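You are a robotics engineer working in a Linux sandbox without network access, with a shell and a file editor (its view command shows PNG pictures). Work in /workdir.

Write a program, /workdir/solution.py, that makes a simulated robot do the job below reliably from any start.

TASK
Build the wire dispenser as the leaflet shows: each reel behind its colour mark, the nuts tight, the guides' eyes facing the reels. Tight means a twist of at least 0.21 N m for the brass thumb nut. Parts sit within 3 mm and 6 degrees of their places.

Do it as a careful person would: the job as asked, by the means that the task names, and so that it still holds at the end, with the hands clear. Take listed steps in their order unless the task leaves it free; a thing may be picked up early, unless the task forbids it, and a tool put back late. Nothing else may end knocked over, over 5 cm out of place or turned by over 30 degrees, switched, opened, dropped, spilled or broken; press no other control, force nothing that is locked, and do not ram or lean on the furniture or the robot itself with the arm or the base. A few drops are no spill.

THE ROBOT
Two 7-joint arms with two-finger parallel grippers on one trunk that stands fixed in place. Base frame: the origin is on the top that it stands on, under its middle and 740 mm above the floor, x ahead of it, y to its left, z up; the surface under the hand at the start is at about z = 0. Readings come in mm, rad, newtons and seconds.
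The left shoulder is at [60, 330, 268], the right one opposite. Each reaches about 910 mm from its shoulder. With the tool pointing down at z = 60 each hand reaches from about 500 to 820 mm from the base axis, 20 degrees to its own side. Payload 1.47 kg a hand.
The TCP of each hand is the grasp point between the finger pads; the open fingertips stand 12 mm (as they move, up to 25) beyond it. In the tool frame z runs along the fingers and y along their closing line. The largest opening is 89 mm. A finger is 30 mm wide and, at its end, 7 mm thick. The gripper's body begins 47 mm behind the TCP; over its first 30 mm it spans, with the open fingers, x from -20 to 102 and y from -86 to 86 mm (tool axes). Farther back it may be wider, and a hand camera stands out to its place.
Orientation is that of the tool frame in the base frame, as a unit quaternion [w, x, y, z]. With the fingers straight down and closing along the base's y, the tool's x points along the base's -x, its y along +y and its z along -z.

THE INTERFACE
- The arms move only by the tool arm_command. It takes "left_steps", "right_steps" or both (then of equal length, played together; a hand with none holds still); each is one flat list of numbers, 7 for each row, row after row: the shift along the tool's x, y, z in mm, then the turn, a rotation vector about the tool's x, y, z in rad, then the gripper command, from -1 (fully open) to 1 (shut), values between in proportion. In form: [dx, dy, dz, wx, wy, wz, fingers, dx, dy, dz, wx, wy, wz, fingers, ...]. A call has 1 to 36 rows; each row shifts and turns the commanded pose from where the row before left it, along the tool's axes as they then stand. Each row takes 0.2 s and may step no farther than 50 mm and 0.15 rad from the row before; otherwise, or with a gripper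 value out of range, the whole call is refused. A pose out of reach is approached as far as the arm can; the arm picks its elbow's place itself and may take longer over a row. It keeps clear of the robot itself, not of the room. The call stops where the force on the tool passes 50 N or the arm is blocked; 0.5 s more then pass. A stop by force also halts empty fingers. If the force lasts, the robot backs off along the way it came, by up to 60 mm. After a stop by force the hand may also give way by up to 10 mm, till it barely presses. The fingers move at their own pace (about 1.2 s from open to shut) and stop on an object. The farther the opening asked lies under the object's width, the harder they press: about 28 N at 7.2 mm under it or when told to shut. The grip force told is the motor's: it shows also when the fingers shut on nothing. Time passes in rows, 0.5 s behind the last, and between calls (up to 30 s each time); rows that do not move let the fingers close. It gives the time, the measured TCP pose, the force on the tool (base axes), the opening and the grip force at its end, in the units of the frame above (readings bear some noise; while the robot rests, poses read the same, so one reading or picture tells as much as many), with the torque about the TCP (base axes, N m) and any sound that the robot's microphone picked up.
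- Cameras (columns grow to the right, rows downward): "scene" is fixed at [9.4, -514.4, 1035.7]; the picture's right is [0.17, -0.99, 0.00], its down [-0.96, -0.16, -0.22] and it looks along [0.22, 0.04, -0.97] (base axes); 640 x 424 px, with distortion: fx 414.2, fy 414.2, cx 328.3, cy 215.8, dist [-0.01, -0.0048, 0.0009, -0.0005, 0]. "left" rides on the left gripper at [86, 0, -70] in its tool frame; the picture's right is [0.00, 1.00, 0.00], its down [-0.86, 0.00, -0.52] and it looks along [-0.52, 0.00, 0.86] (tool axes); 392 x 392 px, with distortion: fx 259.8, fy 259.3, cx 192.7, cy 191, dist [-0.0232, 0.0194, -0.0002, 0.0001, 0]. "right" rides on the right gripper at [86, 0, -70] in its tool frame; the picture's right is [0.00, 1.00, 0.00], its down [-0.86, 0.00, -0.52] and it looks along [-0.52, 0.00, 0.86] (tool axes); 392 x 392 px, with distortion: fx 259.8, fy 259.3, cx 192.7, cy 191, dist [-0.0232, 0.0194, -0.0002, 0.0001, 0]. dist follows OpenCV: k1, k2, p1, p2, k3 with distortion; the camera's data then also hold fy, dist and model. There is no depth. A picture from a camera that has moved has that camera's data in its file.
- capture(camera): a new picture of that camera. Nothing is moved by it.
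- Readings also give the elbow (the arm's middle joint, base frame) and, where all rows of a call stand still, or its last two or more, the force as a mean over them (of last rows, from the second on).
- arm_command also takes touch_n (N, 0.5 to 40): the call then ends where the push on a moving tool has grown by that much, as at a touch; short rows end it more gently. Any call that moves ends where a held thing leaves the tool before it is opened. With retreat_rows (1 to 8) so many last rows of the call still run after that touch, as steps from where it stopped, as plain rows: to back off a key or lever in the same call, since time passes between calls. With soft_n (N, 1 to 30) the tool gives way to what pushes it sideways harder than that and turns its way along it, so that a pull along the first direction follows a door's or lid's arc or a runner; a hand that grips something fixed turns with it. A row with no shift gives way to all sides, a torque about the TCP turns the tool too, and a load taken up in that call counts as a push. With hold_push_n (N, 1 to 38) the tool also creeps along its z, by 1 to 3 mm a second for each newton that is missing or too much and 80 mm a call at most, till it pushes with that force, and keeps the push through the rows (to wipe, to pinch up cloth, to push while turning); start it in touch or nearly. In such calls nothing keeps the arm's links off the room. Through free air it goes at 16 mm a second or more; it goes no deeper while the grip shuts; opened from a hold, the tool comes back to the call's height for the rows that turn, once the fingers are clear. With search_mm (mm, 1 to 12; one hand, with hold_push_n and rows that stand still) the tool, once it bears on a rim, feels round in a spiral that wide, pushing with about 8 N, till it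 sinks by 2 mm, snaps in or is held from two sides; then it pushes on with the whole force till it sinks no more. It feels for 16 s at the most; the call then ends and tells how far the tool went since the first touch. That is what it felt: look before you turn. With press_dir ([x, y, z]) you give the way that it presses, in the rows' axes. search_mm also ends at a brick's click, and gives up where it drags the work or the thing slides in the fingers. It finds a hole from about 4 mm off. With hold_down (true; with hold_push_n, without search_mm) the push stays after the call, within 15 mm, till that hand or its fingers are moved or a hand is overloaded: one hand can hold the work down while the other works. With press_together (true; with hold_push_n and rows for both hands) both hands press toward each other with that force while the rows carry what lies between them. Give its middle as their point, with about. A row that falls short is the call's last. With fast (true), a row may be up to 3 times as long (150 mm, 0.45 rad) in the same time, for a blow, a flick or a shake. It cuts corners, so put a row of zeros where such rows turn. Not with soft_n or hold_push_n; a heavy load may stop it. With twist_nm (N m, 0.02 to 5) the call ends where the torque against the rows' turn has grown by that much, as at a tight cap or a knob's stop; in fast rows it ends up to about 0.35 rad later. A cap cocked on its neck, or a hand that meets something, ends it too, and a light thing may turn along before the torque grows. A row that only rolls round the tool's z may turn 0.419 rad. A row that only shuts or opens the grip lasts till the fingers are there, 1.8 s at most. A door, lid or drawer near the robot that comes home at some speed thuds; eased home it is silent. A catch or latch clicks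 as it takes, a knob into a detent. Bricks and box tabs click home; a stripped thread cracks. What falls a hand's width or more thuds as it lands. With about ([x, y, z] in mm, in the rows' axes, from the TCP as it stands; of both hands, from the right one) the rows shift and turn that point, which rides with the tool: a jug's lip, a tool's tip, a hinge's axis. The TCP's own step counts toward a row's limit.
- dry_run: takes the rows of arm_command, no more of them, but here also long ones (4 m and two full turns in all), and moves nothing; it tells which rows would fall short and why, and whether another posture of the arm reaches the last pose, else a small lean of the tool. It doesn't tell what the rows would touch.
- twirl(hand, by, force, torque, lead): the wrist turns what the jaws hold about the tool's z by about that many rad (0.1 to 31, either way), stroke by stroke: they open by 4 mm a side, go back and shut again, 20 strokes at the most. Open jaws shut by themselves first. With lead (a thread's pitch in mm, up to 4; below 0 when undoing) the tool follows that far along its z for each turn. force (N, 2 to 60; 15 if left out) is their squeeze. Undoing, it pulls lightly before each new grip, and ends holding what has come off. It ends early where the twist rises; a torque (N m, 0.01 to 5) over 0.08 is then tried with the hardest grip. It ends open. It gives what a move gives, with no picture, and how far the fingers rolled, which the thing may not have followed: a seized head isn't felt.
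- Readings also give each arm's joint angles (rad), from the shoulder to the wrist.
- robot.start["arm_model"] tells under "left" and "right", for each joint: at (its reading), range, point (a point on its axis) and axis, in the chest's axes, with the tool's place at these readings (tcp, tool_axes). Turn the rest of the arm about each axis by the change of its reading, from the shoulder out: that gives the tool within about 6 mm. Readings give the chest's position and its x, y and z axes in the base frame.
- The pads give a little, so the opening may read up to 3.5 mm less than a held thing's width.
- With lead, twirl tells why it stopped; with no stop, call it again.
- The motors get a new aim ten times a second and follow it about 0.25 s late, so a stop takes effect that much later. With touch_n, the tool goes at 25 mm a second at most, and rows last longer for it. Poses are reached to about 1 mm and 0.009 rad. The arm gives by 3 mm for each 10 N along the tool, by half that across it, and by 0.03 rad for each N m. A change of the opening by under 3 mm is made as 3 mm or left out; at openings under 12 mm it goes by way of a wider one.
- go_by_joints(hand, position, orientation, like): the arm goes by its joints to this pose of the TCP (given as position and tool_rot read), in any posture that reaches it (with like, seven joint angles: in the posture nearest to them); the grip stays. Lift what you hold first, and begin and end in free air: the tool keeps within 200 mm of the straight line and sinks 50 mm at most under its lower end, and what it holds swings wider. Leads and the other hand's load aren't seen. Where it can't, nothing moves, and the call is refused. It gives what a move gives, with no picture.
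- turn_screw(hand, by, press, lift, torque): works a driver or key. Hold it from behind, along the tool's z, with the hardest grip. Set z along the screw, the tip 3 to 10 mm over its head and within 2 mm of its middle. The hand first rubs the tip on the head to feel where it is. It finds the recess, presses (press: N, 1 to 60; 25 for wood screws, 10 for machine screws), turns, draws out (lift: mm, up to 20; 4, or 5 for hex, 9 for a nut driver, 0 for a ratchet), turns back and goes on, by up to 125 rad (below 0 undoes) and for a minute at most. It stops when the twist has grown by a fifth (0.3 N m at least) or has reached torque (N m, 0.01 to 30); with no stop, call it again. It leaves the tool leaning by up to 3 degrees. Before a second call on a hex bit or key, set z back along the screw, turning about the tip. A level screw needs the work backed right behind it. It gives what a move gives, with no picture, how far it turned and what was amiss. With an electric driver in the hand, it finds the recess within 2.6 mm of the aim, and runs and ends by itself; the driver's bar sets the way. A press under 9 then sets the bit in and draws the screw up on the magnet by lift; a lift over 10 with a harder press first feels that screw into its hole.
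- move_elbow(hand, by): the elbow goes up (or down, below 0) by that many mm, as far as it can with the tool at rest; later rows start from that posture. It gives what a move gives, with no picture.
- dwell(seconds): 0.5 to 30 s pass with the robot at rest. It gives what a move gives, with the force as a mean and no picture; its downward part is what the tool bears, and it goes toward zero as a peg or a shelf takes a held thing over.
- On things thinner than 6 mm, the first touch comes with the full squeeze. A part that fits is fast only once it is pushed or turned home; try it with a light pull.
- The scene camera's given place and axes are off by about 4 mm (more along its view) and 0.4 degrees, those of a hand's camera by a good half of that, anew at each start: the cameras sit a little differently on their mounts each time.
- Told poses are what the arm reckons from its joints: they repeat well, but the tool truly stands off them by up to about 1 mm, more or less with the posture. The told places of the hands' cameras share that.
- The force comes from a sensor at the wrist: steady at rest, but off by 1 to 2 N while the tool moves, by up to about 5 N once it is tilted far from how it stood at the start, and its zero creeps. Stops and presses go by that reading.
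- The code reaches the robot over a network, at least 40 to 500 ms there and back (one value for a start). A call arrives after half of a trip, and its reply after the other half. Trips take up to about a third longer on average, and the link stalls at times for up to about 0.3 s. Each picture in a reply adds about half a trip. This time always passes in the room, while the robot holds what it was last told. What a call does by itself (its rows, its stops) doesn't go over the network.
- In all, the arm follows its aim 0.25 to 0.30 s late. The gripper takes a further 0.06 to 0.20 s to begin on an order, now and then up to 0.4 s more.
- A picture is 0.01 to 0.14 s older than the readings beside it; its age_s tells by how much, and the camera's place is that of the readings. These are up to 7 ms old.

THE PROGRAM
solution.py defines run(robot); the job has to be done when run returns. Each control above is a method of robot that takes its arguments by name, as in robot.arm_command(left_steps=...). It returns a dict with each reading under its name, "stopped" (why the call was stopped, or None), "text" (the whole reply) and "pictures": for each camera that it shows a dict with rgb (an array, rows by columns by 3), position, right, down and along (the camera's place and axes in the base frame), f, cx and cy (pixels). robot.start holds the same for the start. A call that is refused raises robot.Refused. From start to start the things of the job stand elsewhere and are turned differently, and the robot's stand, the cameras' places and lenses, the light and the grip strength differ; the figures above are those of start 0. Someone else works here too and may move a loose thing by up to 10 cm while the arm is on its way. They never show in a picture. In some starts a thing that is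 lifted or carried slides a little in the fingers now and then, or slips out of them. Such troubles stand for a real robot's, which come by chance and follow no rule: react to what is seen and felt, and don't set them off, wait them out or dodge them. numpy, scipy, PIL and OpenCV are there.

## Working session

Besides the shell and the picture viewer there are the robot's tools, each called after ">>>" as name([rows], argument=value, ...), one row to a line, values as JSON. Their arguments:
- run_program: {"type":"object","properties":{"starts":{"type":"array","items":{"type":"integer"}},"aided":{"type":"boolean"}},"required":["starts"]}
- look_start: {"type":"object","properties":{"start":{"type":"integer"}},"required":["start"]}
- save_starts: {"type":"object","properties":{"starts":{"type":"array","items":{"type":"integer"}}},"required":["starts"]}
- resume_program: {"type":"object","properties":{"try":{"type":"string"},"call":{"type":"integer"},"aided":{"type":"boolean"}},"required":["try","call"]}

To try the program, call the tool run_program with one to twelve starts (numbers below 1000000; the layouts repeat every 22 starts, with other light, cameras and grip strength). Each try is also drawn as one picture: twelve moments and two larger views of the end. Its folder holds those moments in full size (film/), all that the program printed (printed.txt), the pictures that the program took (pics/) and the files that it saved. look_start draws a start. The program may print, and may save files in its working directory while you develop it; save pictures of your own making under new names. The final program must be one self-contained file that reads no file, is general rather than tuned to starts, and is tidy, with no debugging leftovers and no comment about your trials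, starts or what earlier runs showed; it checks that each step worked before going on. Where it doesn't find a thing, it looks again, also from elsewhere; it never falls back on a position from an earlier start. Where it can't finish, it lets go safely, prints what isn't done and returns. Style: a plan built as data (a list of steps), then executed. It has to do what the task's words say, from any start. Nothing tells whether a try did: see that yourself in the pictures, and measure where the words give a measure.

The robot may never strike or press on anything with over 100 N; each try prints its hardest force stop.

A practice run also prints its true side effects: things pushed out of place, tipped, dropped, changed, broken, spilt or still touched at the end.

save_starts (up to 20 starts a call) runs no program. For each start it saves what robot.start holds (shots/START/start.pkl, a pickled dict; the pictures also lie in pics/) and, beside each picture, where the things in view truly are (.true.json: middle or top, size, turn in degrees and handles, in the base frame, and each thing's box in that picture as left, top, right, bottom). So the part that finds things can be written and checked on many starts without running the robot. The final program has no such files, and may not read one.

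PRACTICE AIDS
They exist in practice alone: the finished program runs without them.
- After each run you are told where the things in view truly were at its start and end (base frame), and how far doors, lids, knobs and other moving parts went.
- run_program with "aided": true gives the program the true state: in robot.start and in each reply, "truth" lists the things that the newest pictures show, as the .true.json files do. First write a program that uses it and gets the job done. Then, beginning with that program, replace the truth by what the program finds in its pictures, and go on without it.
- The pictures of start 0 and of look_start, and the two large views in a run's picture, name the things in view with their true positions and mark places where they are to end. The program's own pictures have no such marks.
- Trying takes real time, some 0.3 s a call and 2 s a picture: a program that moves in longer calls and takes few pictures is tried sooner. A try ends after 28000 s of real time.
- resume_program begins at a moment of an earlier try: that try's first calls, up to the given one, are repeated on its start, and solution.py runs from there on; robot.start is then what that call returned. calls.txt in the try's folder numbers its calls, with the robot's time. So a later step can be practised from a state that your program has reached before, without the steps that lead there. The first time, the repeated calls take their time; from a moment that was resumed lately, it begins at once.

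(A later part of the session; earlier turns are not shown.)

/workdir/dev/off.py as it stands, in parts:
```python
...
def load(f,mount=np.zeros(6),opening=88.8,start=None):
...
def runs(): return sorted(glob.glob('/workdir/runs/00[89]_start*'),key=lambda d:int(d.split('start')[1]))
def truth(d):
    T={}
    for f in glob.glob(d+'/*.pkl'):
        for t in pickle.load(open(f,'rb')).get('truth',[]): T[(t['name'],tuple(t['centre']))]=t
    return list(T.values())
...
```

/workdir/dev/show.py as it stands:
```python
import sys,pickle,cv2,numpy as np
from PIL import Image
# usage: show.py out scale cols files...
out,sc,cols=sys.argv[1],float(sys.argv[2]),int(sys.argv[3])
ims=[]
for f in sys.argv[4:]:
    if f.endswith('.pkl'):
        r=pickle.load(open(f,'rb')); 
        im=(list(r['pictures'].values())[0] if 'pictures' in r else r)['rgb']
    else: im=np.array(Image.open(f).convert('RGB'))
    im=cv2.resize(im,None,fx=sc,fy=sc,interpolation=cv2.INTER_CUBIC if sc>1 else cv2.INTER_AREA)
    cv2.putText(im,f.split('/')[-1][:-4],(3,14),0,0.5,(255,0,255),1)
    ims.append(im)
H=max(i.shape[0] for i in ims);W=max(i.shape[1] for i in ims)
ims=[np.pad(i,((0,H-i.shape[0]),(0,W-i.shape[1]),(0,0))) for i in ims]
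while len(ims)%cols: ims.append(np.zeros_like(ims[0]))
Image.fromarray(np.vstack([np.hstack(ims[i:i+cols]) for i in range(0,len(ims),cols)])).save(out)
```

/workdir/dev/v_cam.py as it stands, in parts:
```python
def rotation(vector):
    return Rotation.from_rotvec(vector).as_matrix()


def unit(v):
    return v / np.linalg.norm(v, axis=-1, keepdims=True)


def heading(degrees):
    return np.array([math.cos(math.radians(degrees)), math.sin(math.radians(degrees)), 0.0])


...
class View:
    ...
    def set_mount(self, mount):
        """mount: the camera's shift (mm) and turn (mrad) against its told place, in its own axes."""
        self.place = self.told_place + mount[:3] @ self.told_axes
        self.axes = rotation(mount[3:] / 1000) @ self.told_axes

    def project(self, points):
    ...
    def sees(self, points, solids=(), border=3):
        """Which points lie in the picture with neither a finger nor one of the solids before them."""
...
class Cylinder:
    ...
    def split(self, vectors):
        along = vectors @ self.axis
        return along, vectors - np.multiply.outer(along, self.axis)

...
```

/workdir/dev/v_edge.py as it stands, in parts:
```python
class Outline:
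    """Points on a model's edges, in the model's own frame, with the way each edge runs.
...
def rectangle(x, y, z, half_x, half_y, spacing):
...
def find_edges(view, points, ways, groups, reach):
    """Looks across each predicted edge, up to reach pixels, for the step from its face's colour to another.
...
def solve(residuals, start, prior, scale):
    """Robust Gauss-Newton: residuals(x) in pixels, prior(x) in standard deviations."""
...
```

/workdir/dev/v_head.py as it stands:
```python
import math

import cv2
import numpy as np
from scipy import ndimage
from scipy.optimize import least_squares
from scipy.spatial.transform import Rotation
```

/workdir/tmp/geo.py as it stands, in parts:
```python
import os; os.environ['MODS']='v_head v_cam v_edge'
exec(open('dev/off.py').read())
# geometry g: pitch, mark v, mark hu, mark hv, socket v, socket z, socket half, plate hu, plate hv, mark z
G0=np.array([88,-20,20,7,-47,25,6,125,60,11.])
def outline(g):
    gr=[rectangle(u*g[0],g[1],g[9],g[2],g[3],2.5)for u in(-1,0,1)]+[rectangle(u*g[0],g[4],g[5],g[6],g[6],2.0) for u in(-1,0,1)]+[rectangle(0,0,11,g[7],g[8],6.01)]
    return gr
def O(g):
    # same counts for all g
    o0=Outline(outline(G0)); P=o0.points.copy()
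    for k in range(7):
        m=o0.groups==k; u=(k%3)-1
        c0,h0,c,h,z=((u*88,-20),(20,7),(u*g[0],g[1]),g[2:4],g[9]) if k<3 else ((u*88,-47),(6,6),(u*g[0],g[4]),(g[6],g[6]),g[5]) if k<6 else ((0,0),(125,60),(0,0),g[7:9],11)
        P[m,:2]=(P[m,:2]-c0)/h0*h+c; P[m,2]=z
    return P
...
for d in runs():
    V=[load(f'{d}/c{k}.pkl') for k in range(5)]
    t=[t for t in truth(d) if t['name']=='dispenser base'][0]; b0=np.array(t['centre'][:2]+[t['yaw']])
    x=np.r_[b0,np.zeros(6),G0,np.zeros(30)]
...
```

```bash
cd /workdir; sed -i 's/G0=np.array(\[88,-20,20,7,-47,25,6,125,60,11.\])/G0=np.array([88,-20,20,7,-47,25,6,125,60,12.])/; s/rectangle(0,0,11,g/rectangle(0,0,12,g/; s/g\[7:9\],11)/g[7:9],12)/' tmp/geo.py; time python tmp/geo.py; cat shots/0/*right*.true.json | head -c 3000; nproc
```

```text
_start0 base [-1.27 -0.24  0.57] mount [ 0.46 -1.12 -1.73  0.96 -0.23 -0.17] geo [ 88.09 -18.89  20.1    7.05 -46.14  25.04   6.2  124.58  59.45  12.94] med 0.08 view [0.12 0.1  0.05 0.42 0.4  0.26]
_start1 base [ 1.05 -0.58  0.11] mount [-0.66  0.6   1.76 -0.48 -3.49 -2.04] geo [ 88.34 -19.    20.15   7.07 -46.38  24.88   6.18 124.89  59.6   12.78] med 0.09 view [0.12 0.16 0.2  0.52 0.78 0.3 ]
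_start2 base [-0.82 -0.84 -0.14] mount [ 1.22 -2.38  0.8   5.45 -1.89 -1.14] geo [ 88.29 -18.89  20.13   7.06 -46.26  25.12   6.25 124.9   59.62  12.96] med 0.09 view [0.13 0.16 0.18 0.5  0.34 0.32]
_start3 base [-0.75  0.57  0.21] mount [ 2.35  0.9  -1.31  0.63  0.28  0.33] geo [ 88.01 -18.85  20.06   7.03 -45.97  25.59   6.   124.76  59.67  13.35] med 0.11 view [0.1  0.05 0.07 0.39 0.34 0.27]
_start4 base [ 0.38 -0.27  0.17] mount [-0.27  1.02  0.64  0.32  2.24  1.19] geo [ 88.17 -18.91  20.14   7.07 -46.13  25.3    6.19 124.83  59.64  13.13] med 0.09 view [0.1  0.1  0.11 0.53 0.2  1.08]
_start5 base [ 0.4   0.07 -0.21] mount [ 0.54  1.3   3.79 -1.74 -1.56 -0.87] geo [ 88.45 -18.99  20.17   7.09 -46.35  24.98   6.21 125.03  59.72  12.82] med 0.09 view [0.07 0.09 0.23 0.28 0.48 0.37]
_start6 base [-1.44  0.15 -0.43] mount [ 2.67 -1.87  3.48  2.85 -4.09 -2.08] geo [ 88.52 -18.99  20.18   7.08 -46.26  25.43   6.06 125.37  59.94  13.06] med 0.1 view [0.12 0.13 0.16 0.2  0.5  0.38]
_start7 base [ 0.68 -1.02 -0.37] mount [-0.69  2.98  5.01  3.04 -2.02 -1.22] geo [ 88.58 -19.04  20.18   7.08 -46.36  25.34   6.1  125.4   59.94  13.07] med 0.09 view [0.07 0.16 0.16 0.35 0.35 0.75]
_start8 base [ 0.07 -0.85 -0.51] mount [ 0.42 -2.07 -0.86  0.87 -3.2  -1.57] geo [ 88.12 -18.96  20.06   7.01 -46.18  25.38   5.92 124.89  59.74  13.09] med 0.12 view [0.24 0.15 0.16 0.95 1.26 0.39]
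_start9 base [0.59 0.52 0.19] mount [ 1.99  0.88 -2.12 -0.06 -2.63 -1.3 ] geo [ 87.99 -18.85  20.1    7.03 -45.97  25.16   6.14 124.52  59.48  13.12] med 0.08 view [0.1  0.06 0.17 0.64 0.62 0.36]
start10 base [-0.62 -1.13 -0.13] mount [ 1.02  0.73 -1.85  3.3  -2.46 -1.34] geo [ 87.84 -18.87  20.04   7.03 -46.01  25.11   6.03 124.35  59.43  12.97] med 0.1 view [0.08 0.05 0.08 0.27 0.22 0.43]
start13 base [-0.86 -0.48 -0.69] mount [-0.16 -0.85  1.41  2.13 -1.44 -0.72] geo [ 88.27 -18.95  20.08   7.02 -46.16  25.44   5.92 125.1   59.87  13.17] med 0.11 view [0.12 0.08 0.19 0.36 0.59 0.55]
start17 base [ 0.4  -0.12  0.21] mount [ 0.26 -0.69  0.15  2.23 -0.09 -0.05] geo [ 88.13 -18.9   20.13   7.04 -46.03  25.44   5.93 124.94  59.73  13.19] med 0.11 view [0.11 0.08 0.17 0.95 0.94 0.38]
start20 base [ 0.44 -1.15  0.47] mount [ 2.2   0.62 -0.13 -2.31 -2.48 -1.35] geo [ 88.13 -18.91  20.12   7.04 -46.05  25.25   5.96 124.82  59.7   13.  ] med 0.1 view [0.05 0.12 0.14 0.42 0.75 0.44]
start21 base [ 0.44 -0.06  0.36] mount [-0.67 -0.89 -0.14  2.73  0.09 -0.05] geo [ 88.04 -18.85  20.08   7.03 -46.03  25.39   6.04 124.71  59.62  13.09] med 0.1 view [0.07 0.08 0.12 0.24 0.39 0.63]
[ 88.2  -18.92  20.11   7.05 -46.15  25.26   6.07 124.87  59.68  13.05] [0.2  0.06 0.05 0.02 0.14 0.19 0.11 0.28 0.15 0.14]
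2
real	0m12.967s
user	0m13.046s
sys	0m0.068s
cat: 'shots/0/*right*.true.json': No such file or directory
```

View /workdir/start0/pics/000_scene.png

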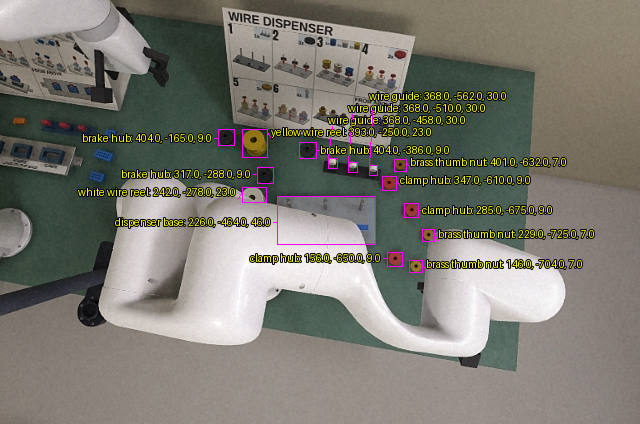

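```bash
cd /workdir; python dev/show.py tmp/a.png 1.2 4 runs/009_start0/s?.pkl runs/009_start0/c?.pkl
```

```text
(no output)
```

View /workdir/tmp/a.png

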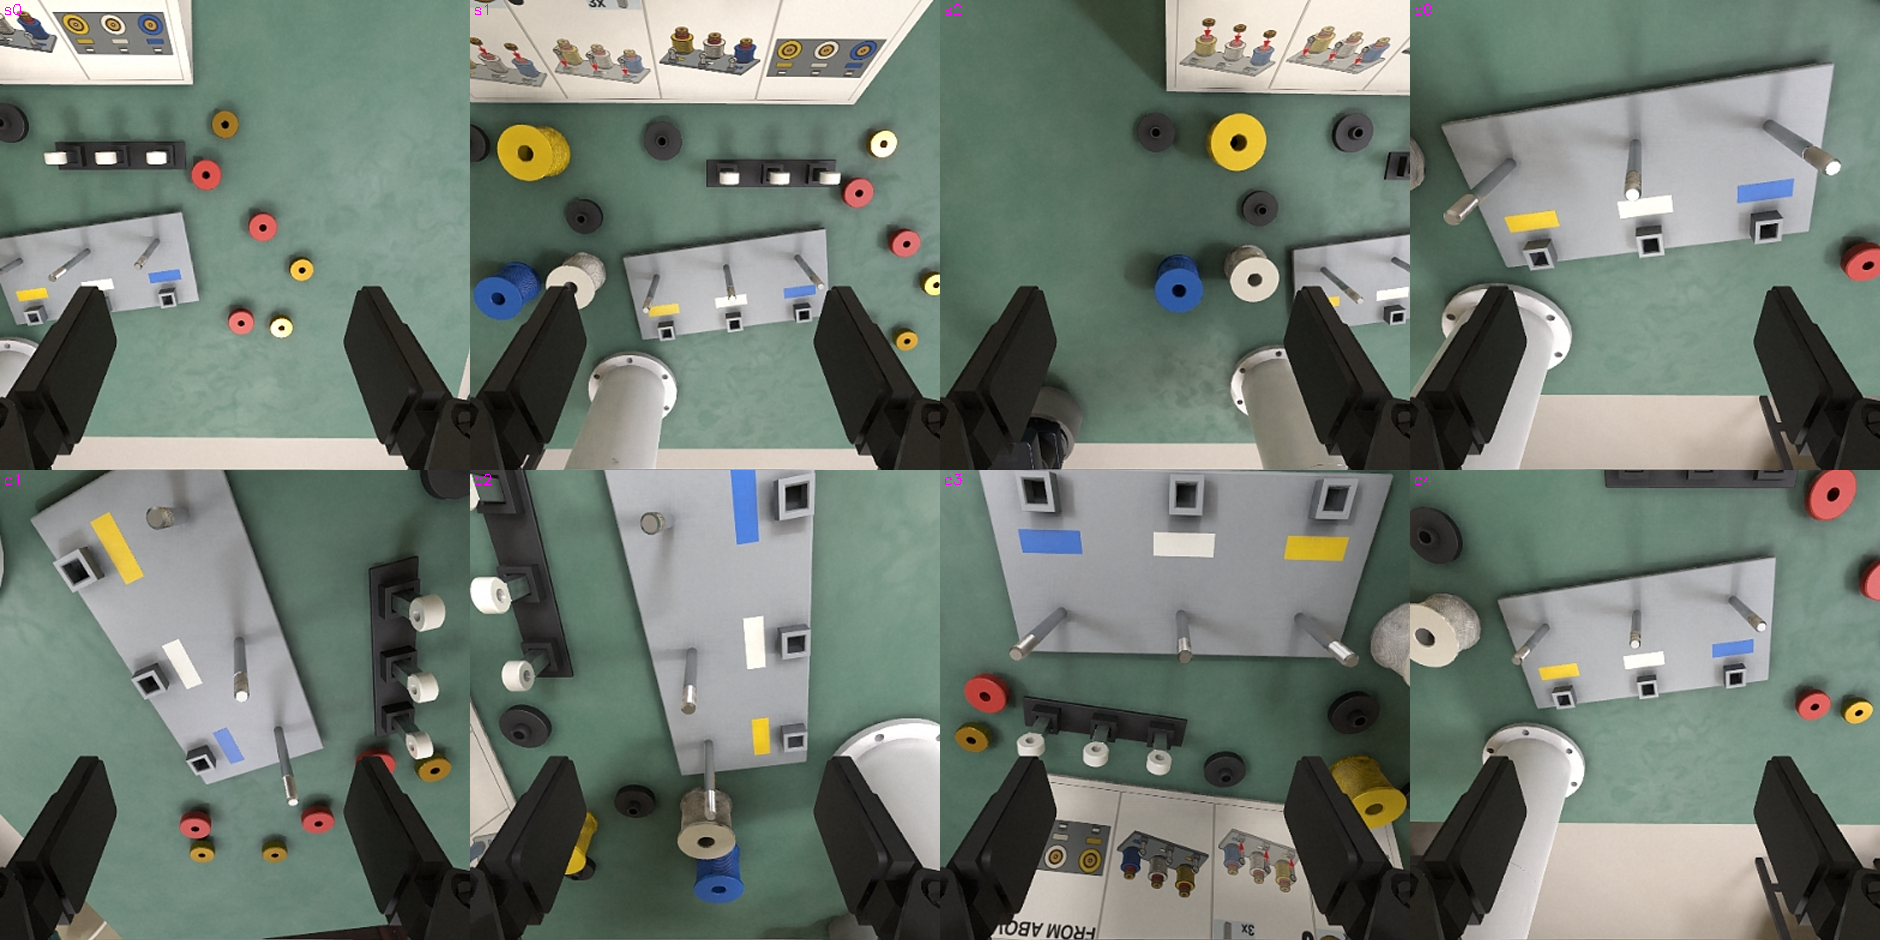

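```bash
cd /workdir; cat > tmp/geo2.py <<'E'
import os; os.environ['MODS']='v_head v_cam v_edge'
exec(open('dev/off.py').read())
o0=Outline([rectangle(u*88,-18.9,12,20.05,7.03,2.5)for u in(-1,0,1)]+[rectangle(u*88,-46,24.3,6.05,6.05,2.0) for u in(-1,0,1)]+[rectangle(0,0,11,124.6,59.55,6.01)])
def world(P,b): return P@rotation([0,0,np.radians(b[2])]).T+[b[0],b[1],0]
def solids(b):
    R=rotation([0,0,np.radians(b[2])])
    return [Cylinder(world(np.array([u,28,11.]),b),[0,0,1],6,82) for u in(-88,0,88)]+[Box(world(np.array([u,-46,17.5]),b),R,[11.5,11.5,6.4]) for u in(-88,0,88)]
res=[];ims=[]
for d in runs():
    V=[load(f'{d}/c{k}.pkl') for k in range(5)]
    t=[t for t in truth(d) if t['name']=='dispenser base'][0]; b0=np.array(t['centre'][:2]+[t['yaw']])
    x=np.r_[b0,np.zeros(6),np.zeros(30)]
    def setm(x):
        for k,v in enumerate(V): v.set_mount(x[3:9]+x[9+6*k:15+6*k])
    for it,reach in enumerate((7,4,2,2)):
        setm(x); obs=[]
        for v in V:
            P=world(o0.points,x[:3]); W=o0.ways@rotation([0,0,np.radians(x[2])]).T
            s=v.sees(P,solids(x[:3]),border=5); idx=np.nonzero(s)[0]
            px,n,ok=find_edges(v,P[s],W[s],o0.groups[s],reach); obs.append((idx[ok],px[ok],n[ok]))
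        def r(x):
            setm(x); P=world(o0.points,x[:3])
            return np.concatenate([((v.project(P[i])-px)*n).sum(1) for v,(i,px,n) in zip(V,obs)])
        x=solve(r,x,lambda x:np.r_[x[3:9]/5,x[9:]/np.tile([1,1,1,3,3,3],5)],0.3*reach/2)
    setm(x); out=[]
    for u in(-88,0,88):
        g=np.array([u,28,4.])
        zs=np.arange(25,66,2.)
        def sil(v,g):
            c=world(np.array([g[0],g[1],0]),x[:3]); e=c-v.place; e[2]=0; n=np.cross(unit(e),[0,0,1])
            return np.concatenate([c+s*n*g[2]+np.outer(zs,[0,0,1]) for s in(1,-1)]), np.repeat([[0,0,1.],[0,0,-1]],len(zs),0)
        for reach in(2.5,1.5):
            obs=[]
            for v in V:
                P,W=sil(v,g); s=v.sees(P,border=5)
                if s.sum()<5 or np.linalg.norm((P[0]-v.place)[:2])<30: continue
                px,n,ok=find_edges(v,P[s],W[s],np.repeat([0,1],len(zs))[s],reach); obs.append((v,np.nonzero(s)[0][ok],px[ok],n[ok]))
            g=solve(lambda g:np.concatenate([((v.project(sil(v,g)[0][i])-px)*n).sum(1) for v,i,px,n in obs]),g,lambda g:g*0,0.3)
        out.append(g)
    res.append(np.ravel(out)); print(d[-7:],x[:3]-b0,x[3:9],np.ravel(out))
print(np.median(res,0),np.std(res,0))
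E
python tmp/geo2.py; python - <<'E'
import pickle
d=pickle.load(open('/workdir/runs/009_start0/start.pkl','rb'))
for t in d['truth']: print(t)
print(d.keys())
E
```

```text
_start0 [-1.3  -0.31  0.57] [ 0.52 -1.61 -0.99  1.09 -0.12 -0.06] [-88.16  28.29   3.93  -0.09  28.15   3.93  88.15  28.15   3.91]
_start1 [ 0.99 -0.62  0.12] [-0.62  0.19  3.16 -1.02 -3.39 -1.94] [-88.1   28.29   3.93  -0.04  28.06   3.95  88.1   28.09   3.91]
_start2 [-0.71 -0.87 -0.14] [ 1.25 -2.94  2.15  5.27 -1.81 -1.07] [-88.19  28.32   3.89  -0.18  28.17   3.94  88.05  28.16   3.93]
_start3 [-0.64  0.58  0.22] [ 2.39  0.11 -0.17  1.06  0.43  0.41] [-88.07  28.25   3.98  -0.27  28.27   3.86  87.75  28.12   3.84]
_start4 [ 0.45 -0.28  0.17] [-0.26  0.36  1.9   0.41  2.29  1.21] [-88.3   28.16   3.98  -0.32  28.09   3.92  87.93  28.07   3.91]
_start5 [ 0.46  0.06 -0.21] [ 0.57  0.73  5.47 -2.06 -1.46 -0.84] [-88.12  28.35   3.93   0.06  28.1    3.97  88.11  28.18   3.93]
_start6 [-1.23  0.13 -0.43] [ 2.67 -2.72  5.77  2.78 -4.08 -2.08] [-88.15  28.2    3.98  -0.11  28.15   3.87  87.9   28.18   3.85]
_start7 [ 1.81 -1.03 -0.38] [-0.68  1.4   6.91  2.07 -2.17 -1.15] [-88.47  28.08   3.9   -0.24  28.11   3.89  87.75  28.16   3.87]
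_start8 [ 0.05 -0.8  -0.51] [ 0.51 -2.71  0.59  0.87 -2.97 -1.45] [-87.93  28.22   3.91   0.01  28.14   3.85  87.93  28.04   3.82]
_start9 [0.6  0.5  0.19] [ 2.04  0.36 -1.44  0.08 -2.48 -1.24] [-88.17  28.21   4.    -0.04  28.14   3.95  88.    28.14   3.91]
start10 [-0.71 -1.13 -0.13] [ 1.04  0.35 -1.45  3.32 -2.4  -1.31] [-88.24  28.12   3.98  -0.12  28.1    3.91  87.93  28.14   3.9 ]
start13 [-0.74 -0.44 -0.69] [-0.15 -1.64  3.24  2.18 -1.39 -0.68] [-87.87  28.15   4.01  -0.21  28.13   3.86  87.77  28.08   3.81]
start17 [ 0.51 -0.11  0.21] [ 0.25 -1.41  1.6   2.32 -0.11 -0.03] [-87.99  28.23   3.98  -0.07  28.14   3.84  87.85  28.05   3.84]
start20 [ 0.53 -1.13  0.47] [ 2.2   0.04  1.17 -2.43 -2.47 -1.32] [-88.14  28.13   3.97  -0.19  28.18   3.89  87.98  28.06   3.84]
start21 [ 0.53 -0.07  0.36] [-0.66 -1.49  0.92  2.76  0.13 -0.04] [-87.96  28.33   3.99  -0.11  28.14   3.86  87.94  28.15   3.86]
[-88.14  28.22   3.98  -0.11  28.14   3.89  87.93  28.14   3.87] [0.15 0.08 0.04 0.1  0.05 0.04 0.12 0.05 0.04]
{'name': 'dispenser base', 'centre': [226.0, -464.0, 46.0], 'size': [250.0, 120.0, 91.0], 'yaw': -82.0, 'tilt': 0, 'foot_top_z': [0.0, 91.0]}
{'name': 'brake hub', 'centre': [404.0, -386.0, 9.0], 'size': [42.0, 42.0, 18.0], 'yaw': 173.0, 'tilt': 0, 'foot_top_z': [0.0, 18.0]}
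{'name': 'yellow wire reel', 'centre': [393.0, -250.0, 23.0], 'size': [56.0, 56.0, 46.0], 'yaw': -175.0, 'tilt': 0, 'foot_top_z': [0.0, 46.0]}
{'name': 'clamp hub', 'centre': [156.0, -650.0, 9.0], 'size': [34.0, 34.0, 18.0], 'yaw': 179.0, 'tilt': 0, 'foot_top_z': [0.0, 18.0]}
{'name': 'wire guide', 'centre': [368.0, -458.0, 30.0], 'size': [20.0, 11.0, 53.0], 'yaw': -90.0, 'tilt': 0, 'foot_top_z': [4.0, 57.0]}
{'name': 'brake hub', 'centre': [317.0, -288.0, 9.0], 'size': [42.0, 42.0, 18.0], 'yaw': 172.0, 'tilt': 0, 'foot_top_z': [0.0, 18.0]}
{'name': 'white wire reel', 'centre': [242.0, -278.0, 23.0], 'size': [56.0, 56.0, 46.0], 'yaw': 163.0, 'tilt': 0, 'foot_top_z': [0.0, 46.0]}
{'name': 'clamp hub', 'centre': [285.0, -675.0, 9.0], 'size': [34.0, 34.0, 18.0], 'yaw': -176.0, 'tilt': 0, 'foot_top_z': [0.0, 18.0]}
{'name': 'wire guide', 'centre': [368.0, -510.0, 30.0], 'size': [20.0, 11.0, 53.0], 'yaw': -90.0, 'tilt': 0, 'foot_top_z': [4.0, 57.0]}
{'name': 'brake hub', 'centre': [404.0, -165.0, 9.0], 'size': [42.0, 42.0, 18.0], 'yaw': -177.0, 'tilt': 0, 'foot_top_z': [0.0, 18.0]}
{'name': 'blue wire reel', 'centre': [228.0, -191.0, 23.0], 'size': [56.0, 56.0, 46.0], 'yaw': 166.0, 'tilt': 0, 'foot_top_z': [0.0, 46.0]}
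{'name': 'clamp hub', 'centre': [347.0, -610.0, 9.0], 'size': [34.0, 34.0, 18.0], 'yaw': -180.0, 'tilt': 0, 'foot_top_z': [0.0, 18.0]}
{'name': 'wire guide', 'centre': [368.0, -562.0, 30.0], 'size': [20.0, 11.0, 53.0], 'yaw': -90.0, 'tilt': 0, 'foot_top_z': [4.0, 57.0]}
{'name': 'brass thumb nut', 'centre': [146.0, -704.0, 7.0], 'size': [30.0, 30.0, 14.0], 'yaw': 157.0, 'tilt': 0, 'foot_top_z': [0.0, 14.0]}
{'name': 'brass thumb nut', 'centre': [229.0, -725.0, 7.0], 'size': [30.0, 30.0, 14.0], 'yaw': 174.0, 'tilt': 0, 'foot_top_z': [0.0, 14.0]}
{'name': 'brass thumb nut', 'centre': [401.0, -632.0, 7.0], 'size': [30.0, 30.0, 14.0], 'yaw': -166.0, 'tilt': 0, 'foot_top_z': [0.0, 14.0]}
dict_keys(['stopped', 'text', 'clock', 'left_position', 'left_tool_rot', 'left_contact_force', 'left_ft_torque', 'left_grip_width', 'left_grasp_force', 'left_joint angles', 'left_elbow', 'right_position', 'right_tool_rot', 'right_contact_force', 'right_ft_torque', 'right_grip_width', 'right_grasp_force', 'right_joint angles', 'right_elbow', 'chest position', 'chest axes', 'truth', 'pictures', 'arm_model'])
```

```bash
cd /workdir; cat > dev/lib1.py <<'E'
import pickle
np.set_printoptions(precision=2,suppress=True,linewidth=200)
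def quat_R(q): return Rotation.from_quat(np.roll(q,-1)).as_matrix()
def R_quat(R): return [float(v) for v in np.roll(Rotation.from_matrix(R).as_quat(),1)]
def down(az, tilt=0.0):
    x = heading(az); z = np.array([0, 0, -1.0])
    return np.column_stack([x, np.cross(z, x), z]) @ rotation([0, -np.radians(tilt), 0])
class Arm:
    def __init__(s, robot, hand='right'):
        s.robot, s.hand = robot, hand
        s.r = robot.start; s.g = float(np.clip(1-s.w/44.4,-1,1)) if s.r[hand+'_grasp_force']<3 else 1.0; s.sync()
    def sync(s): s.ap, s.aR = s.p, s.R
    p = property(lambda s: np.array(s.r[s.hand + '_position'], float))
    R = property(lambda s: quat_R(s.r[s.hand + '_tool_rot']))
    q = property(lambda s: np.array(s.r[s.hand + '_joint angles']))
    w = property(lambda s: s.r[s.hand + '_grip_width'])
    F = property(lambda s: np.array(s.r[s.hand + '_contact_force']))
    def rows(s, p, R, step=40, rstep=0.14):
        w = Rotation.from_matrix(s.aR.T @ R).as_rotvec(); d = np.array(p, float) - s.ap
        n = max(1, int(np.ceil(max(np.linalg.norm(d) / step, np.linalg.norm(w) / rstep))))
        out = []; Rc = s.aR
        for i in range(n):
            out.append(list(Rc.T @ d / n) + list(w / n) + [s.g]); Rc = Rc @ rotation(w / n)
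        return out
    def cmd(s, rows, **kw):
        for i in range(0, len(rows), 36):
            s.r = s.robot.arm_command(**{s.hand + '_steps': [float(v) for r in rows[i:i + 36] for v in r]}, **kw)
            if s.r['stopped']: print('STOP', s.r['stopped']); break
        return s.r
    def move(s, p, R=None, step=40, **kw):
        R = s.aR if R is None else R
        s.cmd(s.rows(p, R, step)+[[0]*6+[s.g]], **kw)
        if s.r['stopped']: s.sync()
        else: s.ap, s.aR = np.array(p,float), R
    def z(s, z, **kw): s.move([s.ap[0], s.ap[1], z], **kw)
    def open(s, w):
        s.g = float(np.clip(1 - w / 44.4, -1, 1)); s.cmd([[0]*6+[s.g]])
    def pic(s, name):
        r = s.robot.capture(camera=s.hand)
        pickle.dump({'picture': r['pictures'][s.hand], 'reading': {k:v for k,v in s.r.items() if k!='pictures'}, 'truth': r.get('truth')}, open(name + '.pkl', 'wb'))
        s.truth = r.get('truth')
        return r
    def state(s, tag=''):
        h = s.hand
        print(tag, 't', s.r['clock'], s.p, 'd', s.p-s.ap, 'F', s.F, 'T', s.r[h + '_ft_torque'], 'w', s.w, s.r[h + '_grasp_force'], 'j7', s.q[6])
    def say(s): print('   |', s.r['text'].replace('\n',' | ')[:260])
def ready(robot):
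    A = Arm(robot, 'right'); L = Arm(robot, 'left')
    L.move([330, 230, 380]); A.r = L.r
    if A.p[0] > 400: A.move([380, A.p[1], 340])
    R = down(-35, -15)
    A.r = robot.go_by_joints(hand='right', position=[320, -620, 300], orientation=R_quat(R), like=[-0.8, -0.4, 0, 2.2, 0, 1.0, 0]); A.sync()
    return A
def named(T, name): return [t for t in T if t['name'] == name]
E
cat > dev/e6.py <<'E'
def run(robot):
    T = robot.start['truth']; A = ready(robot)
    b = named(T, 'dispenser base')[0]; yaw = b['yaw']+0.5; c = np.array(b['centre'][:2]+[0])
    S = c + 28*heading(yaw+90)
    def carry(name, k, width, ztcp, zrel, tag):
        t = named(T, name)[k]; p = t['centre']
        A.move([p[0], p[1], 150], down(0)); A.open(width+18); A.pic(tag+'0')
        A.z(ztcp, touch_n=5); A.state(tag+' at')
        A.open(0); A.state(tag+' shut'); A.pic(tag+'1')
        A.z(150); A.state(tag+' up')
        A.move([S[0], S[1], 150], down(yaw+180)); A.pic(tag+'2'); print([ (t['centre'],t['tilt']) for t in named(A.truth,name)])
        A.z(ztcp+96); A.pic(tag+'3'); A.state(tag+' over')
        A.z(zrel, step=4, touch_n=4); A.state(tag+' down'); A.say(); A.pic(tag+'4')
    carry('brake hub', 1, 42, 26, 50, 'h')
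    A.open(56); A.z(150); A.pic('h5'); print([ (t['centre'],t['tilt']) for t in named(A.truth,'brake hub')])
    carry('white wire reel', 0, 56, 40, 55, 'r')
    A.open(72); A.z(150); A.pic('r5'); print([ (t['centre'],t['tilt']) for t in named(A.truth,'white wire reel')])
    carry('clamp hub', 1, 34, 33, 88, 'c')
    A.open(50); A.z(150); A.pic('c5'); print([ (t['centre'],t['tilt']) for t in named(A.truth,'clamp hub')])
    carry('brass thumb nut', 1, 30, 29, 100, 'n')
E
cat dev/v_head.py dev/v_cam.py dev/lib1.py dev/e6.py > solution.py
sed -i "s/im=(list(r\['pictures'\].values())\[0\] if 'pictures' in r else r)\['rgb'\]/im=(list(r['pictures'].values())[0] if 'pictures' in r else r.get('picture',r))['rgb']/" dev/show.py
```

```text
(no output)
```

>>> run_program(starts=[0], aided=true)

```text
start 0: the program ran to its end; ended at 99 s after 63 calls; force stops 0; side effects: reel nut is still touched; picture: runs/010_start0/film.png
truly, at the start (base frame, mm): dispenser base middle [226.0, -464.0, 46.0], turned -82.0 degrees; brake hub middle [404.0, -386.0, 9.0], turned 173.0 degrees; yellow wire reel middle [393.0, -250.0, 23.0], turned -175.0 degrees; clamp hub middle [156.0, -650.0, 9.0], turned 179.0 degrees; wire guide middle [368.0, -458.0, 30.0], turned -90.0 degrees; brake hub middle [317.0, -288.0, 9.0], turned 172.0 degrees; white wire reel middle [242.0, -278.0, 23.0], turned 163.0 degrees; clamp hub middle [285.0, -675.0, 9.0], turned -176.0 degrees; wire guide middle [368.0, -510.0, 30.0], turned -90.0 degrees; brake hub middle [404.0, -165.0, 9.0], turned -177.0 degrees; blue wire reel middle [228.0, -191.0, 23.0], turned 166.0 degrees; clamp hub middle [347.0, -610.0, 9.0], turned -180.0 degrees; wire guide middle [368.0, -562.0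, 30.0], turned -90.0 degrees; brass thumb nut middle [146.0, -704.0, 7.0], turned 157.0 degrees; brass thumb nut middle [229.0, -725.0, 7.0], turned 174.0 degrees; brass thumb nut middle [401.0, -632.0, 7.0], turned -166.0 degrees
truly, at the end (base frame, mm): dispenser base middle [226.0, -464.0, 46.0], turned -82.0 degrees; brake hub middle [404.0, -386.0, 9.0], turned 173.0 degrees; yellow wire reel middle [393.0, -250.0, 23.0], turned -175.0 degrees; clamp hub middle [156.0, -650.0, 9.0], turned 179.0 degrees; wire guide middle [368.0, -458.0, 30.0], turned -90.0 degrees; brake hub middle [254.0, -460.0, 21.0], turned -92.0 degrees; white wire reel middle [254.0, -460.0, 45.0], turned -98.0 degrees; clamp hub middle [253.0, -460.0, 69.0], turned -77.0 degrees; wire guide middle [368.0, -510.0, 30.0], turned -90.0 degrees; brake hub middle [404.0, -165.0, 9.0], turned -177.0 degrees; blue wire reel middle [228.0, -191.0, 23.0], turned 166.0 degrees; clamp hub middle [347.0, -610.0, 9.0], turned -180.0 degrees; wire guide middle [368.0, -562.0, 30.0], turned -90.0 degrees; brass thumb nut middle [146.0, -704.0, 7.0], turned 157.0 degrees; brass thumb nut middle [255.0, -462.0, 98.0], turned -88.0 degrees; brass thumb nut middle [401.0, -632.0, 7.0], turned -166.0 degrees
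.001, 1.0, 0.0] | left_contact_force: [-0.2, 0.0, -0.1] | left_ft_torque: [0.01, -0.02, -0.01] | left_grip_width: 88.8 | left_grasp_force: 0.0 | left_joint angles: [0.506, -0.627, -0.09
[([254.0, -460.0, 45.0], 0)]
c at t 66.6 [ 286.  -674.5   31.9] d [ 1.   0.5 -1.1] F [-0.1  0.2 -0.3] T [-0.04, 0.0, -0.01] w 51.9 0.1 j7 -0.105
c shut t 68.0 [ 286.  -674.5   32. ] d [ 1.   0.5 -1. ] F [ 0.   0.3 -0.1] T [-0.04, 0.0, -0.02] w 33.9 27.8 j7 -0.105
c up t 69.6 [ 285.7 -674.5  148.8] d [ 0.7  0.5 -1.2] F [ 0.3  0.4 -1. ] T [-0.07, 0.05, -0.01] w 33.9 28.1 j7 -0.147
[([156.0, -650.0, 9.0], 0), ([253.0, -461.0, 127.0], 1), ([347.0, -610.0, 9.0], 0)]
c over t 74.3 [ 253.5 -459.6  129.4] d [-0.19  0.26  0.4 ] F [-0.4  0.3 -0.6] T [-0.04, -0.06, -0.02] w 33.9 28.3 j7 -1.358
STOP stopped in row 4 (right hand): the force on the tool changed by as much as was asked; the commanded pose now lies on the row's line, as far along as the tool got
c down t 75.9 [ 253.1 -459.9  121.6] d [0. 0. 0.] F [-0.3  0.3 -1.1] T [-0.02, -0.01, -0.02] w 33.9 27.4 j7 -1.363
   | clock: 75.9 | left_position: [329.0, 229.5, 380.1] | left_tool_rot: [0.0, 0.001, 1.0, 0.0] | left_contact_force: [-0.2, 0.0, 0.0] | left_ft_torque: [0.01, -0.02, -0.01] | left_grip_width: 88.8 | left_grasp_force: 0.1 | left_joint angles: [0.506, -0.627, -0.096
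[([156.0, -650.0, 9.0], 0), ([253.0, -460.0, 69.0], 0), ([347.0, -610.0, 9.0], 0)]
n at t 88.8 [ 230.8 -724.6   29. ] d [1.8 0.4 0. ] F [ 0.3  0.1 -1. ] T [0.0, 0.07, -0.02] w 50.1 0.0 j7 -0.281
n shut t 90.5 [ 230.9 -724.7   29. ] d [1.9 0.3 0. ] F [ 0.3  0.  -0.7] T [0.0, 0.06, -0.02] w 29.7 27.7 j7 -0.281
n up t 92.3 [ 230.9 -725.1  149.7] d [ 1.9 -0.1 -0.3] F [-0.2  0.3 -1.7] T [-0.04, -0.01, -0.02] w 29.7 28.3 j7 -0.314
[([146.0, -704.0, 7.0], 0), ([254.0, -462.0, 129.0], 1), ([401.0, -632.0, 7.0], 0)]
n over t 97.0 [ 254.2 -459.5  125.7] d [0.51 0.36 0.7 ] F [-0.1  0.  -1.4] T [0.0, 0.0, -0.02] w 29.7 27.8 j7 -1.367
STOP stopped in row 4 (right hand): the force on the tool changed by as much as was asked; the commanded pose now lies on the row's line, as far along as the tool got
n down t 98.5 [ 254.6 -460.4  119.8] d [0. 0. 0.] F [ 0.  -0.4 -1.5] T [0.05, 0.01, -0.03] w 29.7 28.3 j7 -1.367
   | clock: 98.5 | left_position: [328.9, 229.6, 380.4] | left_tool_rot: [0.0, 0.001, 1.0, 0.0] | left_contact_force: [-0.2, 0.0, 0.0] | left_ft_torque: [0.02, -0.02, -0.01] | left_grip_width: 88.8 | left_grasp_force: 0.1 | left_joint angles: [0.506, -0.627, -0.096
```

```bash
cd /workdir; cut -c1-200 runs/010_start0/printed.txt | grep -v '^   |' | head -30; python dev/show.py tmp/a.png 0.9 6 runs/010_start0/{h,r,c,n}[0-5].pkl
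```

```text
h at t 15.7 [ 318.1 -286.7   27.9] d [1.1 1.3 1.9] F [-0.1 -0.2 -0.5] T [0.03, -0.01, 0.0] w 60.0 0.0 j7 0.005
h shut t 17.7 [ 318.1 -286.8   28.1] d [1.1 1.2 2.1] F [-0.1 -0.2 -0.2] T [0.02, 0.0, -0.01] w 41.7 27.5 j7 0.005
h up t 19.5 [ 318.1 -287.7  151.8] d [1.1 0.3 1.8] F [-0.2 -0.1 -0.9] T [0.01, -0.03, -0.02] w 41.7 27.1 j7 -0.028
[([404.0, -386.0, 9.0], 0), ([254.0, -460.0, 131.0], 1), ([404.0, -165.0, 9.0], 0)]
h over t 24.2 [ 253.7 -459.   122.8] d [0.01 0.86 0.8 ] F [ 0.   0.1 -0.6] T [-0.01, 0.02, -0.01] w 41.7 27.6 j7 -1.951
STOP stopped in row 3 (right hand): the force on the tool changed by as much as was asked; the commanded pose now lies on the row's line, as far along as the tool got
h down t 25.7 [ 254.2 -459.1  117.6] d [0. 0. 0.] F [-0.7  0.2 -1.4] T [-0.09, 0.02, 0.0] w 41.7 27.1 j7 -1.951
[([404.0, -386.0, 9.0], 0), ([254.0, -460.0, 21.0], 0), ([404.0, -165.0, 9.0], 0)]
r at t 39.7 [ 241.8 -278.4   40.5] d [-0.2 -0.4  0.5] F [-0.1  0.4 -0.5] T [-0.06, 0.0, 0.0] w 74.4 0.0 j7 1.009
r shut t 41.7 [ 241.9 -278.3   40.7] d [-0.1 -0.3  0.7] F [-0.4  0.2 -0.4] T [-0.04, -0.07, -0.01] w 54.3 26.6 j7 1.009
r up t 43.4 [ 241.2 -278.8  150.6] d [-0.8 -0.8  0.6] F [-0.8 -0.1 -1.2] T [0.01, -0.11, -0.01] w 54.3 27.0 j7 0.969
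[([253.0, -460.0, 132.0], 1)]
r over t 48.1 [ 253.2 -459.9  136.6] d [-0.49 -0.04  0.6 ] F [-0.3  0.2 -1.5] T [-0.03, -0.03, -0.01] w 54.3 27.6 j7 -1.319
STOP stopped in row 21 (right hand): the force on the tool changed by as much as was asked; the commanded pose now lies on the row's line, as far along as the tool got
r down t 53.0 [ 253.6 -460.    62.7] d [0. 0. 0.] F [-0.6  0.   0. ] T [-0.05, 0.02, -0.01] w 54.3 27.4 j7 -1.379
[([254.0, -460.0, 45.0], 0)]
c at t 66.6 [ 286.  -674.5   31.9] d [ 1.   0.5 -1.1] F [-0.1  0.2 -0.3] T [-0.04, 0.0, -0.01] w 51.9 0.1 j7 -0.105
c shut t 68.0 [ 286.  -674.5   32. ] d [ 1.   0.5 -1. ] F [ 0.   0.3 -0.1] T [-0.04, 0.0, -0.02] w 33.9 27.8 j7 -0.105
c up t 69.6 [ 285.7 -674.5  148.8] d [ 0.7  0.5 -1.2] F [ 0.3  0.4 -1. ] T [-0.07, 0.05, -0.01] w 33.9 28.1 j7 -0.147
[([156.0, -650.0, 9.0], 0), ([253.0, -461.0, 127.0], 1), ([347.0, -610.0, 9.0], 0)]
c over t 74.3 [ 253.5 -459.6  129.4] d [-0.19  0.26  0.4 ] F [-0.4  0.3 -0.6] T [-0.04, -0.06, -0.02] w 33.9 28.3 j7 -1.358
STOP stopped in row 4 (right hand): the force on the tool changed by as much as was asked; the commanded pose now lies on the row's line, as far along as the tool got
c down t 75.9 [ 253.1 -459.9  121.6] d [0. 0. 0.] F [-0.3  0.3 -1.1] T [-0.02, -0.01, -0.02] w 33.9 27.4 j7 -1.363
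[([156.0, -650.0, 9.0], 0), ([253.0, -460.0, 69.0], 0), ([347.0, -610.0, 9.0], 0)]
n at t 88.8 [ 230.8 -724.6   29. ] d [1.8 0.4 0. ] F [ 0.3  0.1 -1. ] T [0.0, 0.07, -0.02] w 50.1 0.0 j7 -0.281
n shut t 90.5 [ 230.9 -724.7   29. ] d [1.9 0.3 0. ] F [ 0.3  0.  -0.7] T [0.0, 0.06, -0.02] w 29.7 27.7 j7 -0.281
n up t 92.3 [ 230.9 -725.1  149.7] d [ 1.9 -0.1 -0.3] F [-0.2  0.3 -1.7] T [-0.04, -0.01, -0.02] w 29.7 28.3 j7 -0.314
[([146.0, -704.0, 7.0], 0), ([254.0, -462.0, 129.0], 1), ([401.0, -632.0, 7.0], 0)]
n over t 97.0 [ 254.2 -459.5  125.7] d [0.51 0.36 0.7 ] F [-0.1  0.  -1.4] T [0.0, 0.0, -0.02] w 29.7 27.8 j7 -1.367
STOP stopped in row 4 (right hand): the force on the tool changed by as much as was asked; the commanded pose now lies on the row's line, as far along as the tool got
```

View /workdir/tmp/a.png

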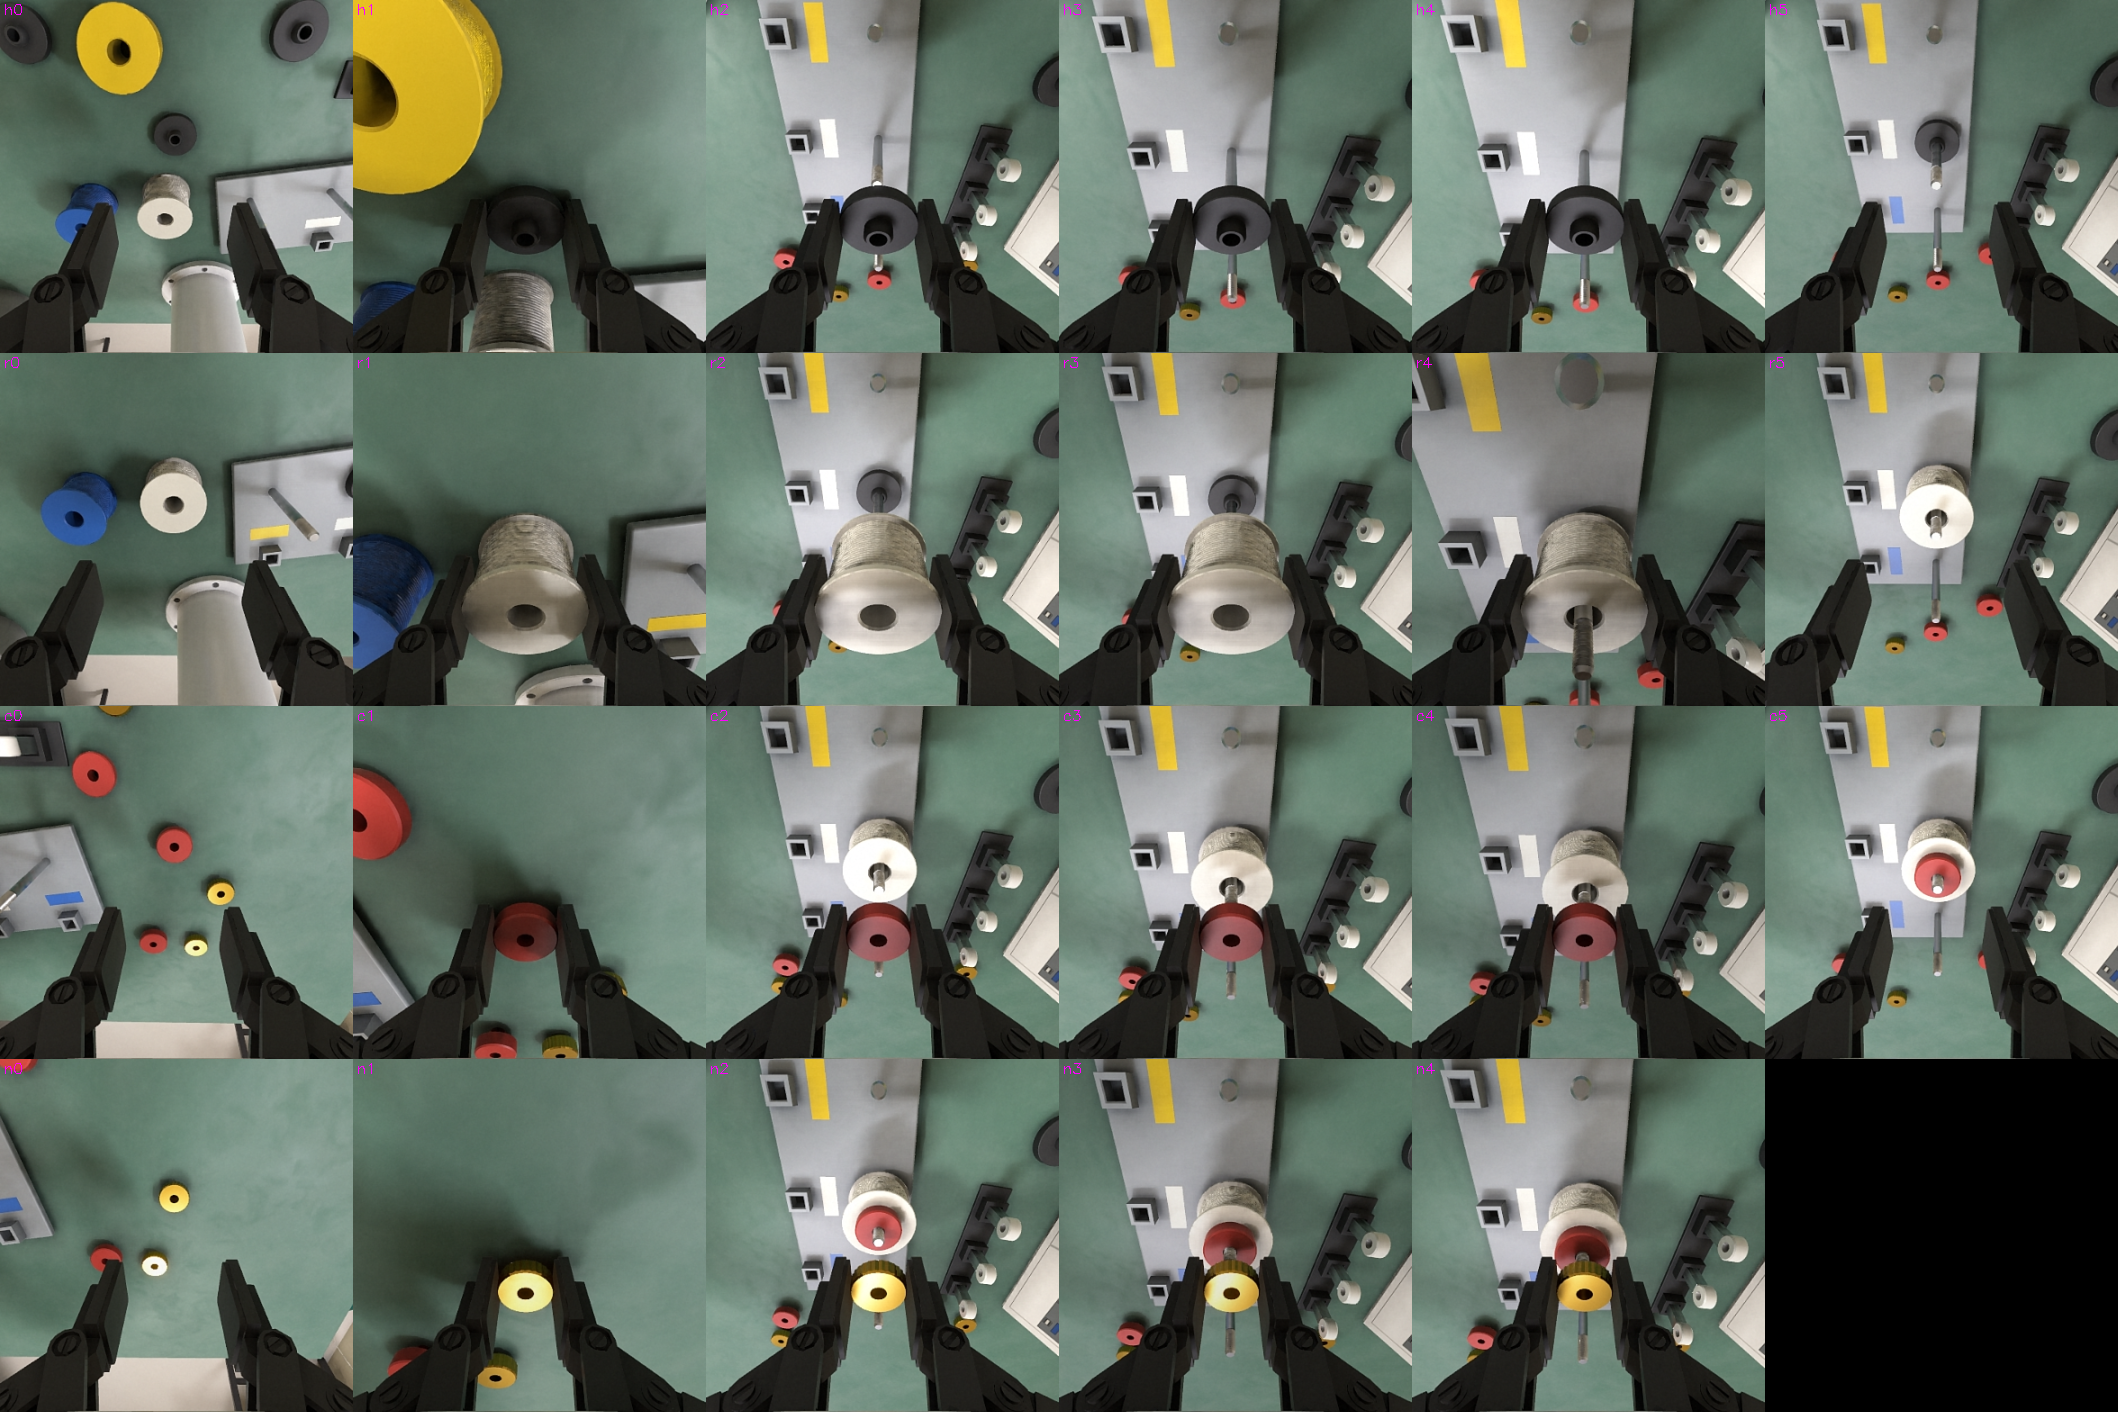

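```bash
cd /workdir; tail -5 runs/010_start0/calls.txt | cut -c1-200
python - <<'E'
import re
s=open('/workdir/dev/lib1.py').read()
s=s.replace("""    def say(s): print('   |', s.r['text'].replace('\\n',' | ')[:260])""","""    def say(s): print('   |', ' | '.join(l for l in s.r['text'].split('\\n') if not l.startswith(('left','right_','chest','clock','truth')))[:500], [k for k in s.r if not k.startswith(('left','right_','chest','clock','truth','text','stopped','pictures'))])""")
open('/workdir/dev/lib1.py','w').write(s)
E
cat > dev/e7.py <<'E'
def run(robot):
    A = Arm(robot); A.state('start')
    A.z(A.p[2]+3)
    A.cmd([[0]*6+[1]]*3, hold_push_n=6, search_mm=4); A.state('search'); A.say(); A.pic('a0'); print(named(A.truth,'brass thumb nut'))
    for k in range(3):
        A.r = robot.twirl(hand='right', by=6.28, force=15, lead=1.25); A.state('twirl'); A.say(); A.pic('a%d'%(k+1)); print([(t['centre'],t['yaw'],t['tilt']) for t in named(A.truth,'brass thumb nut')])
E
cat dev/v_head.py dev/v_cam.py dev/lib1.py dev/e7.py > solution.py
```

```text
59 95.9 s capture
60 97.0 s arm_command
61 97.1 s capture
62 98.5 s arm_command
63 98.6 s capture
```

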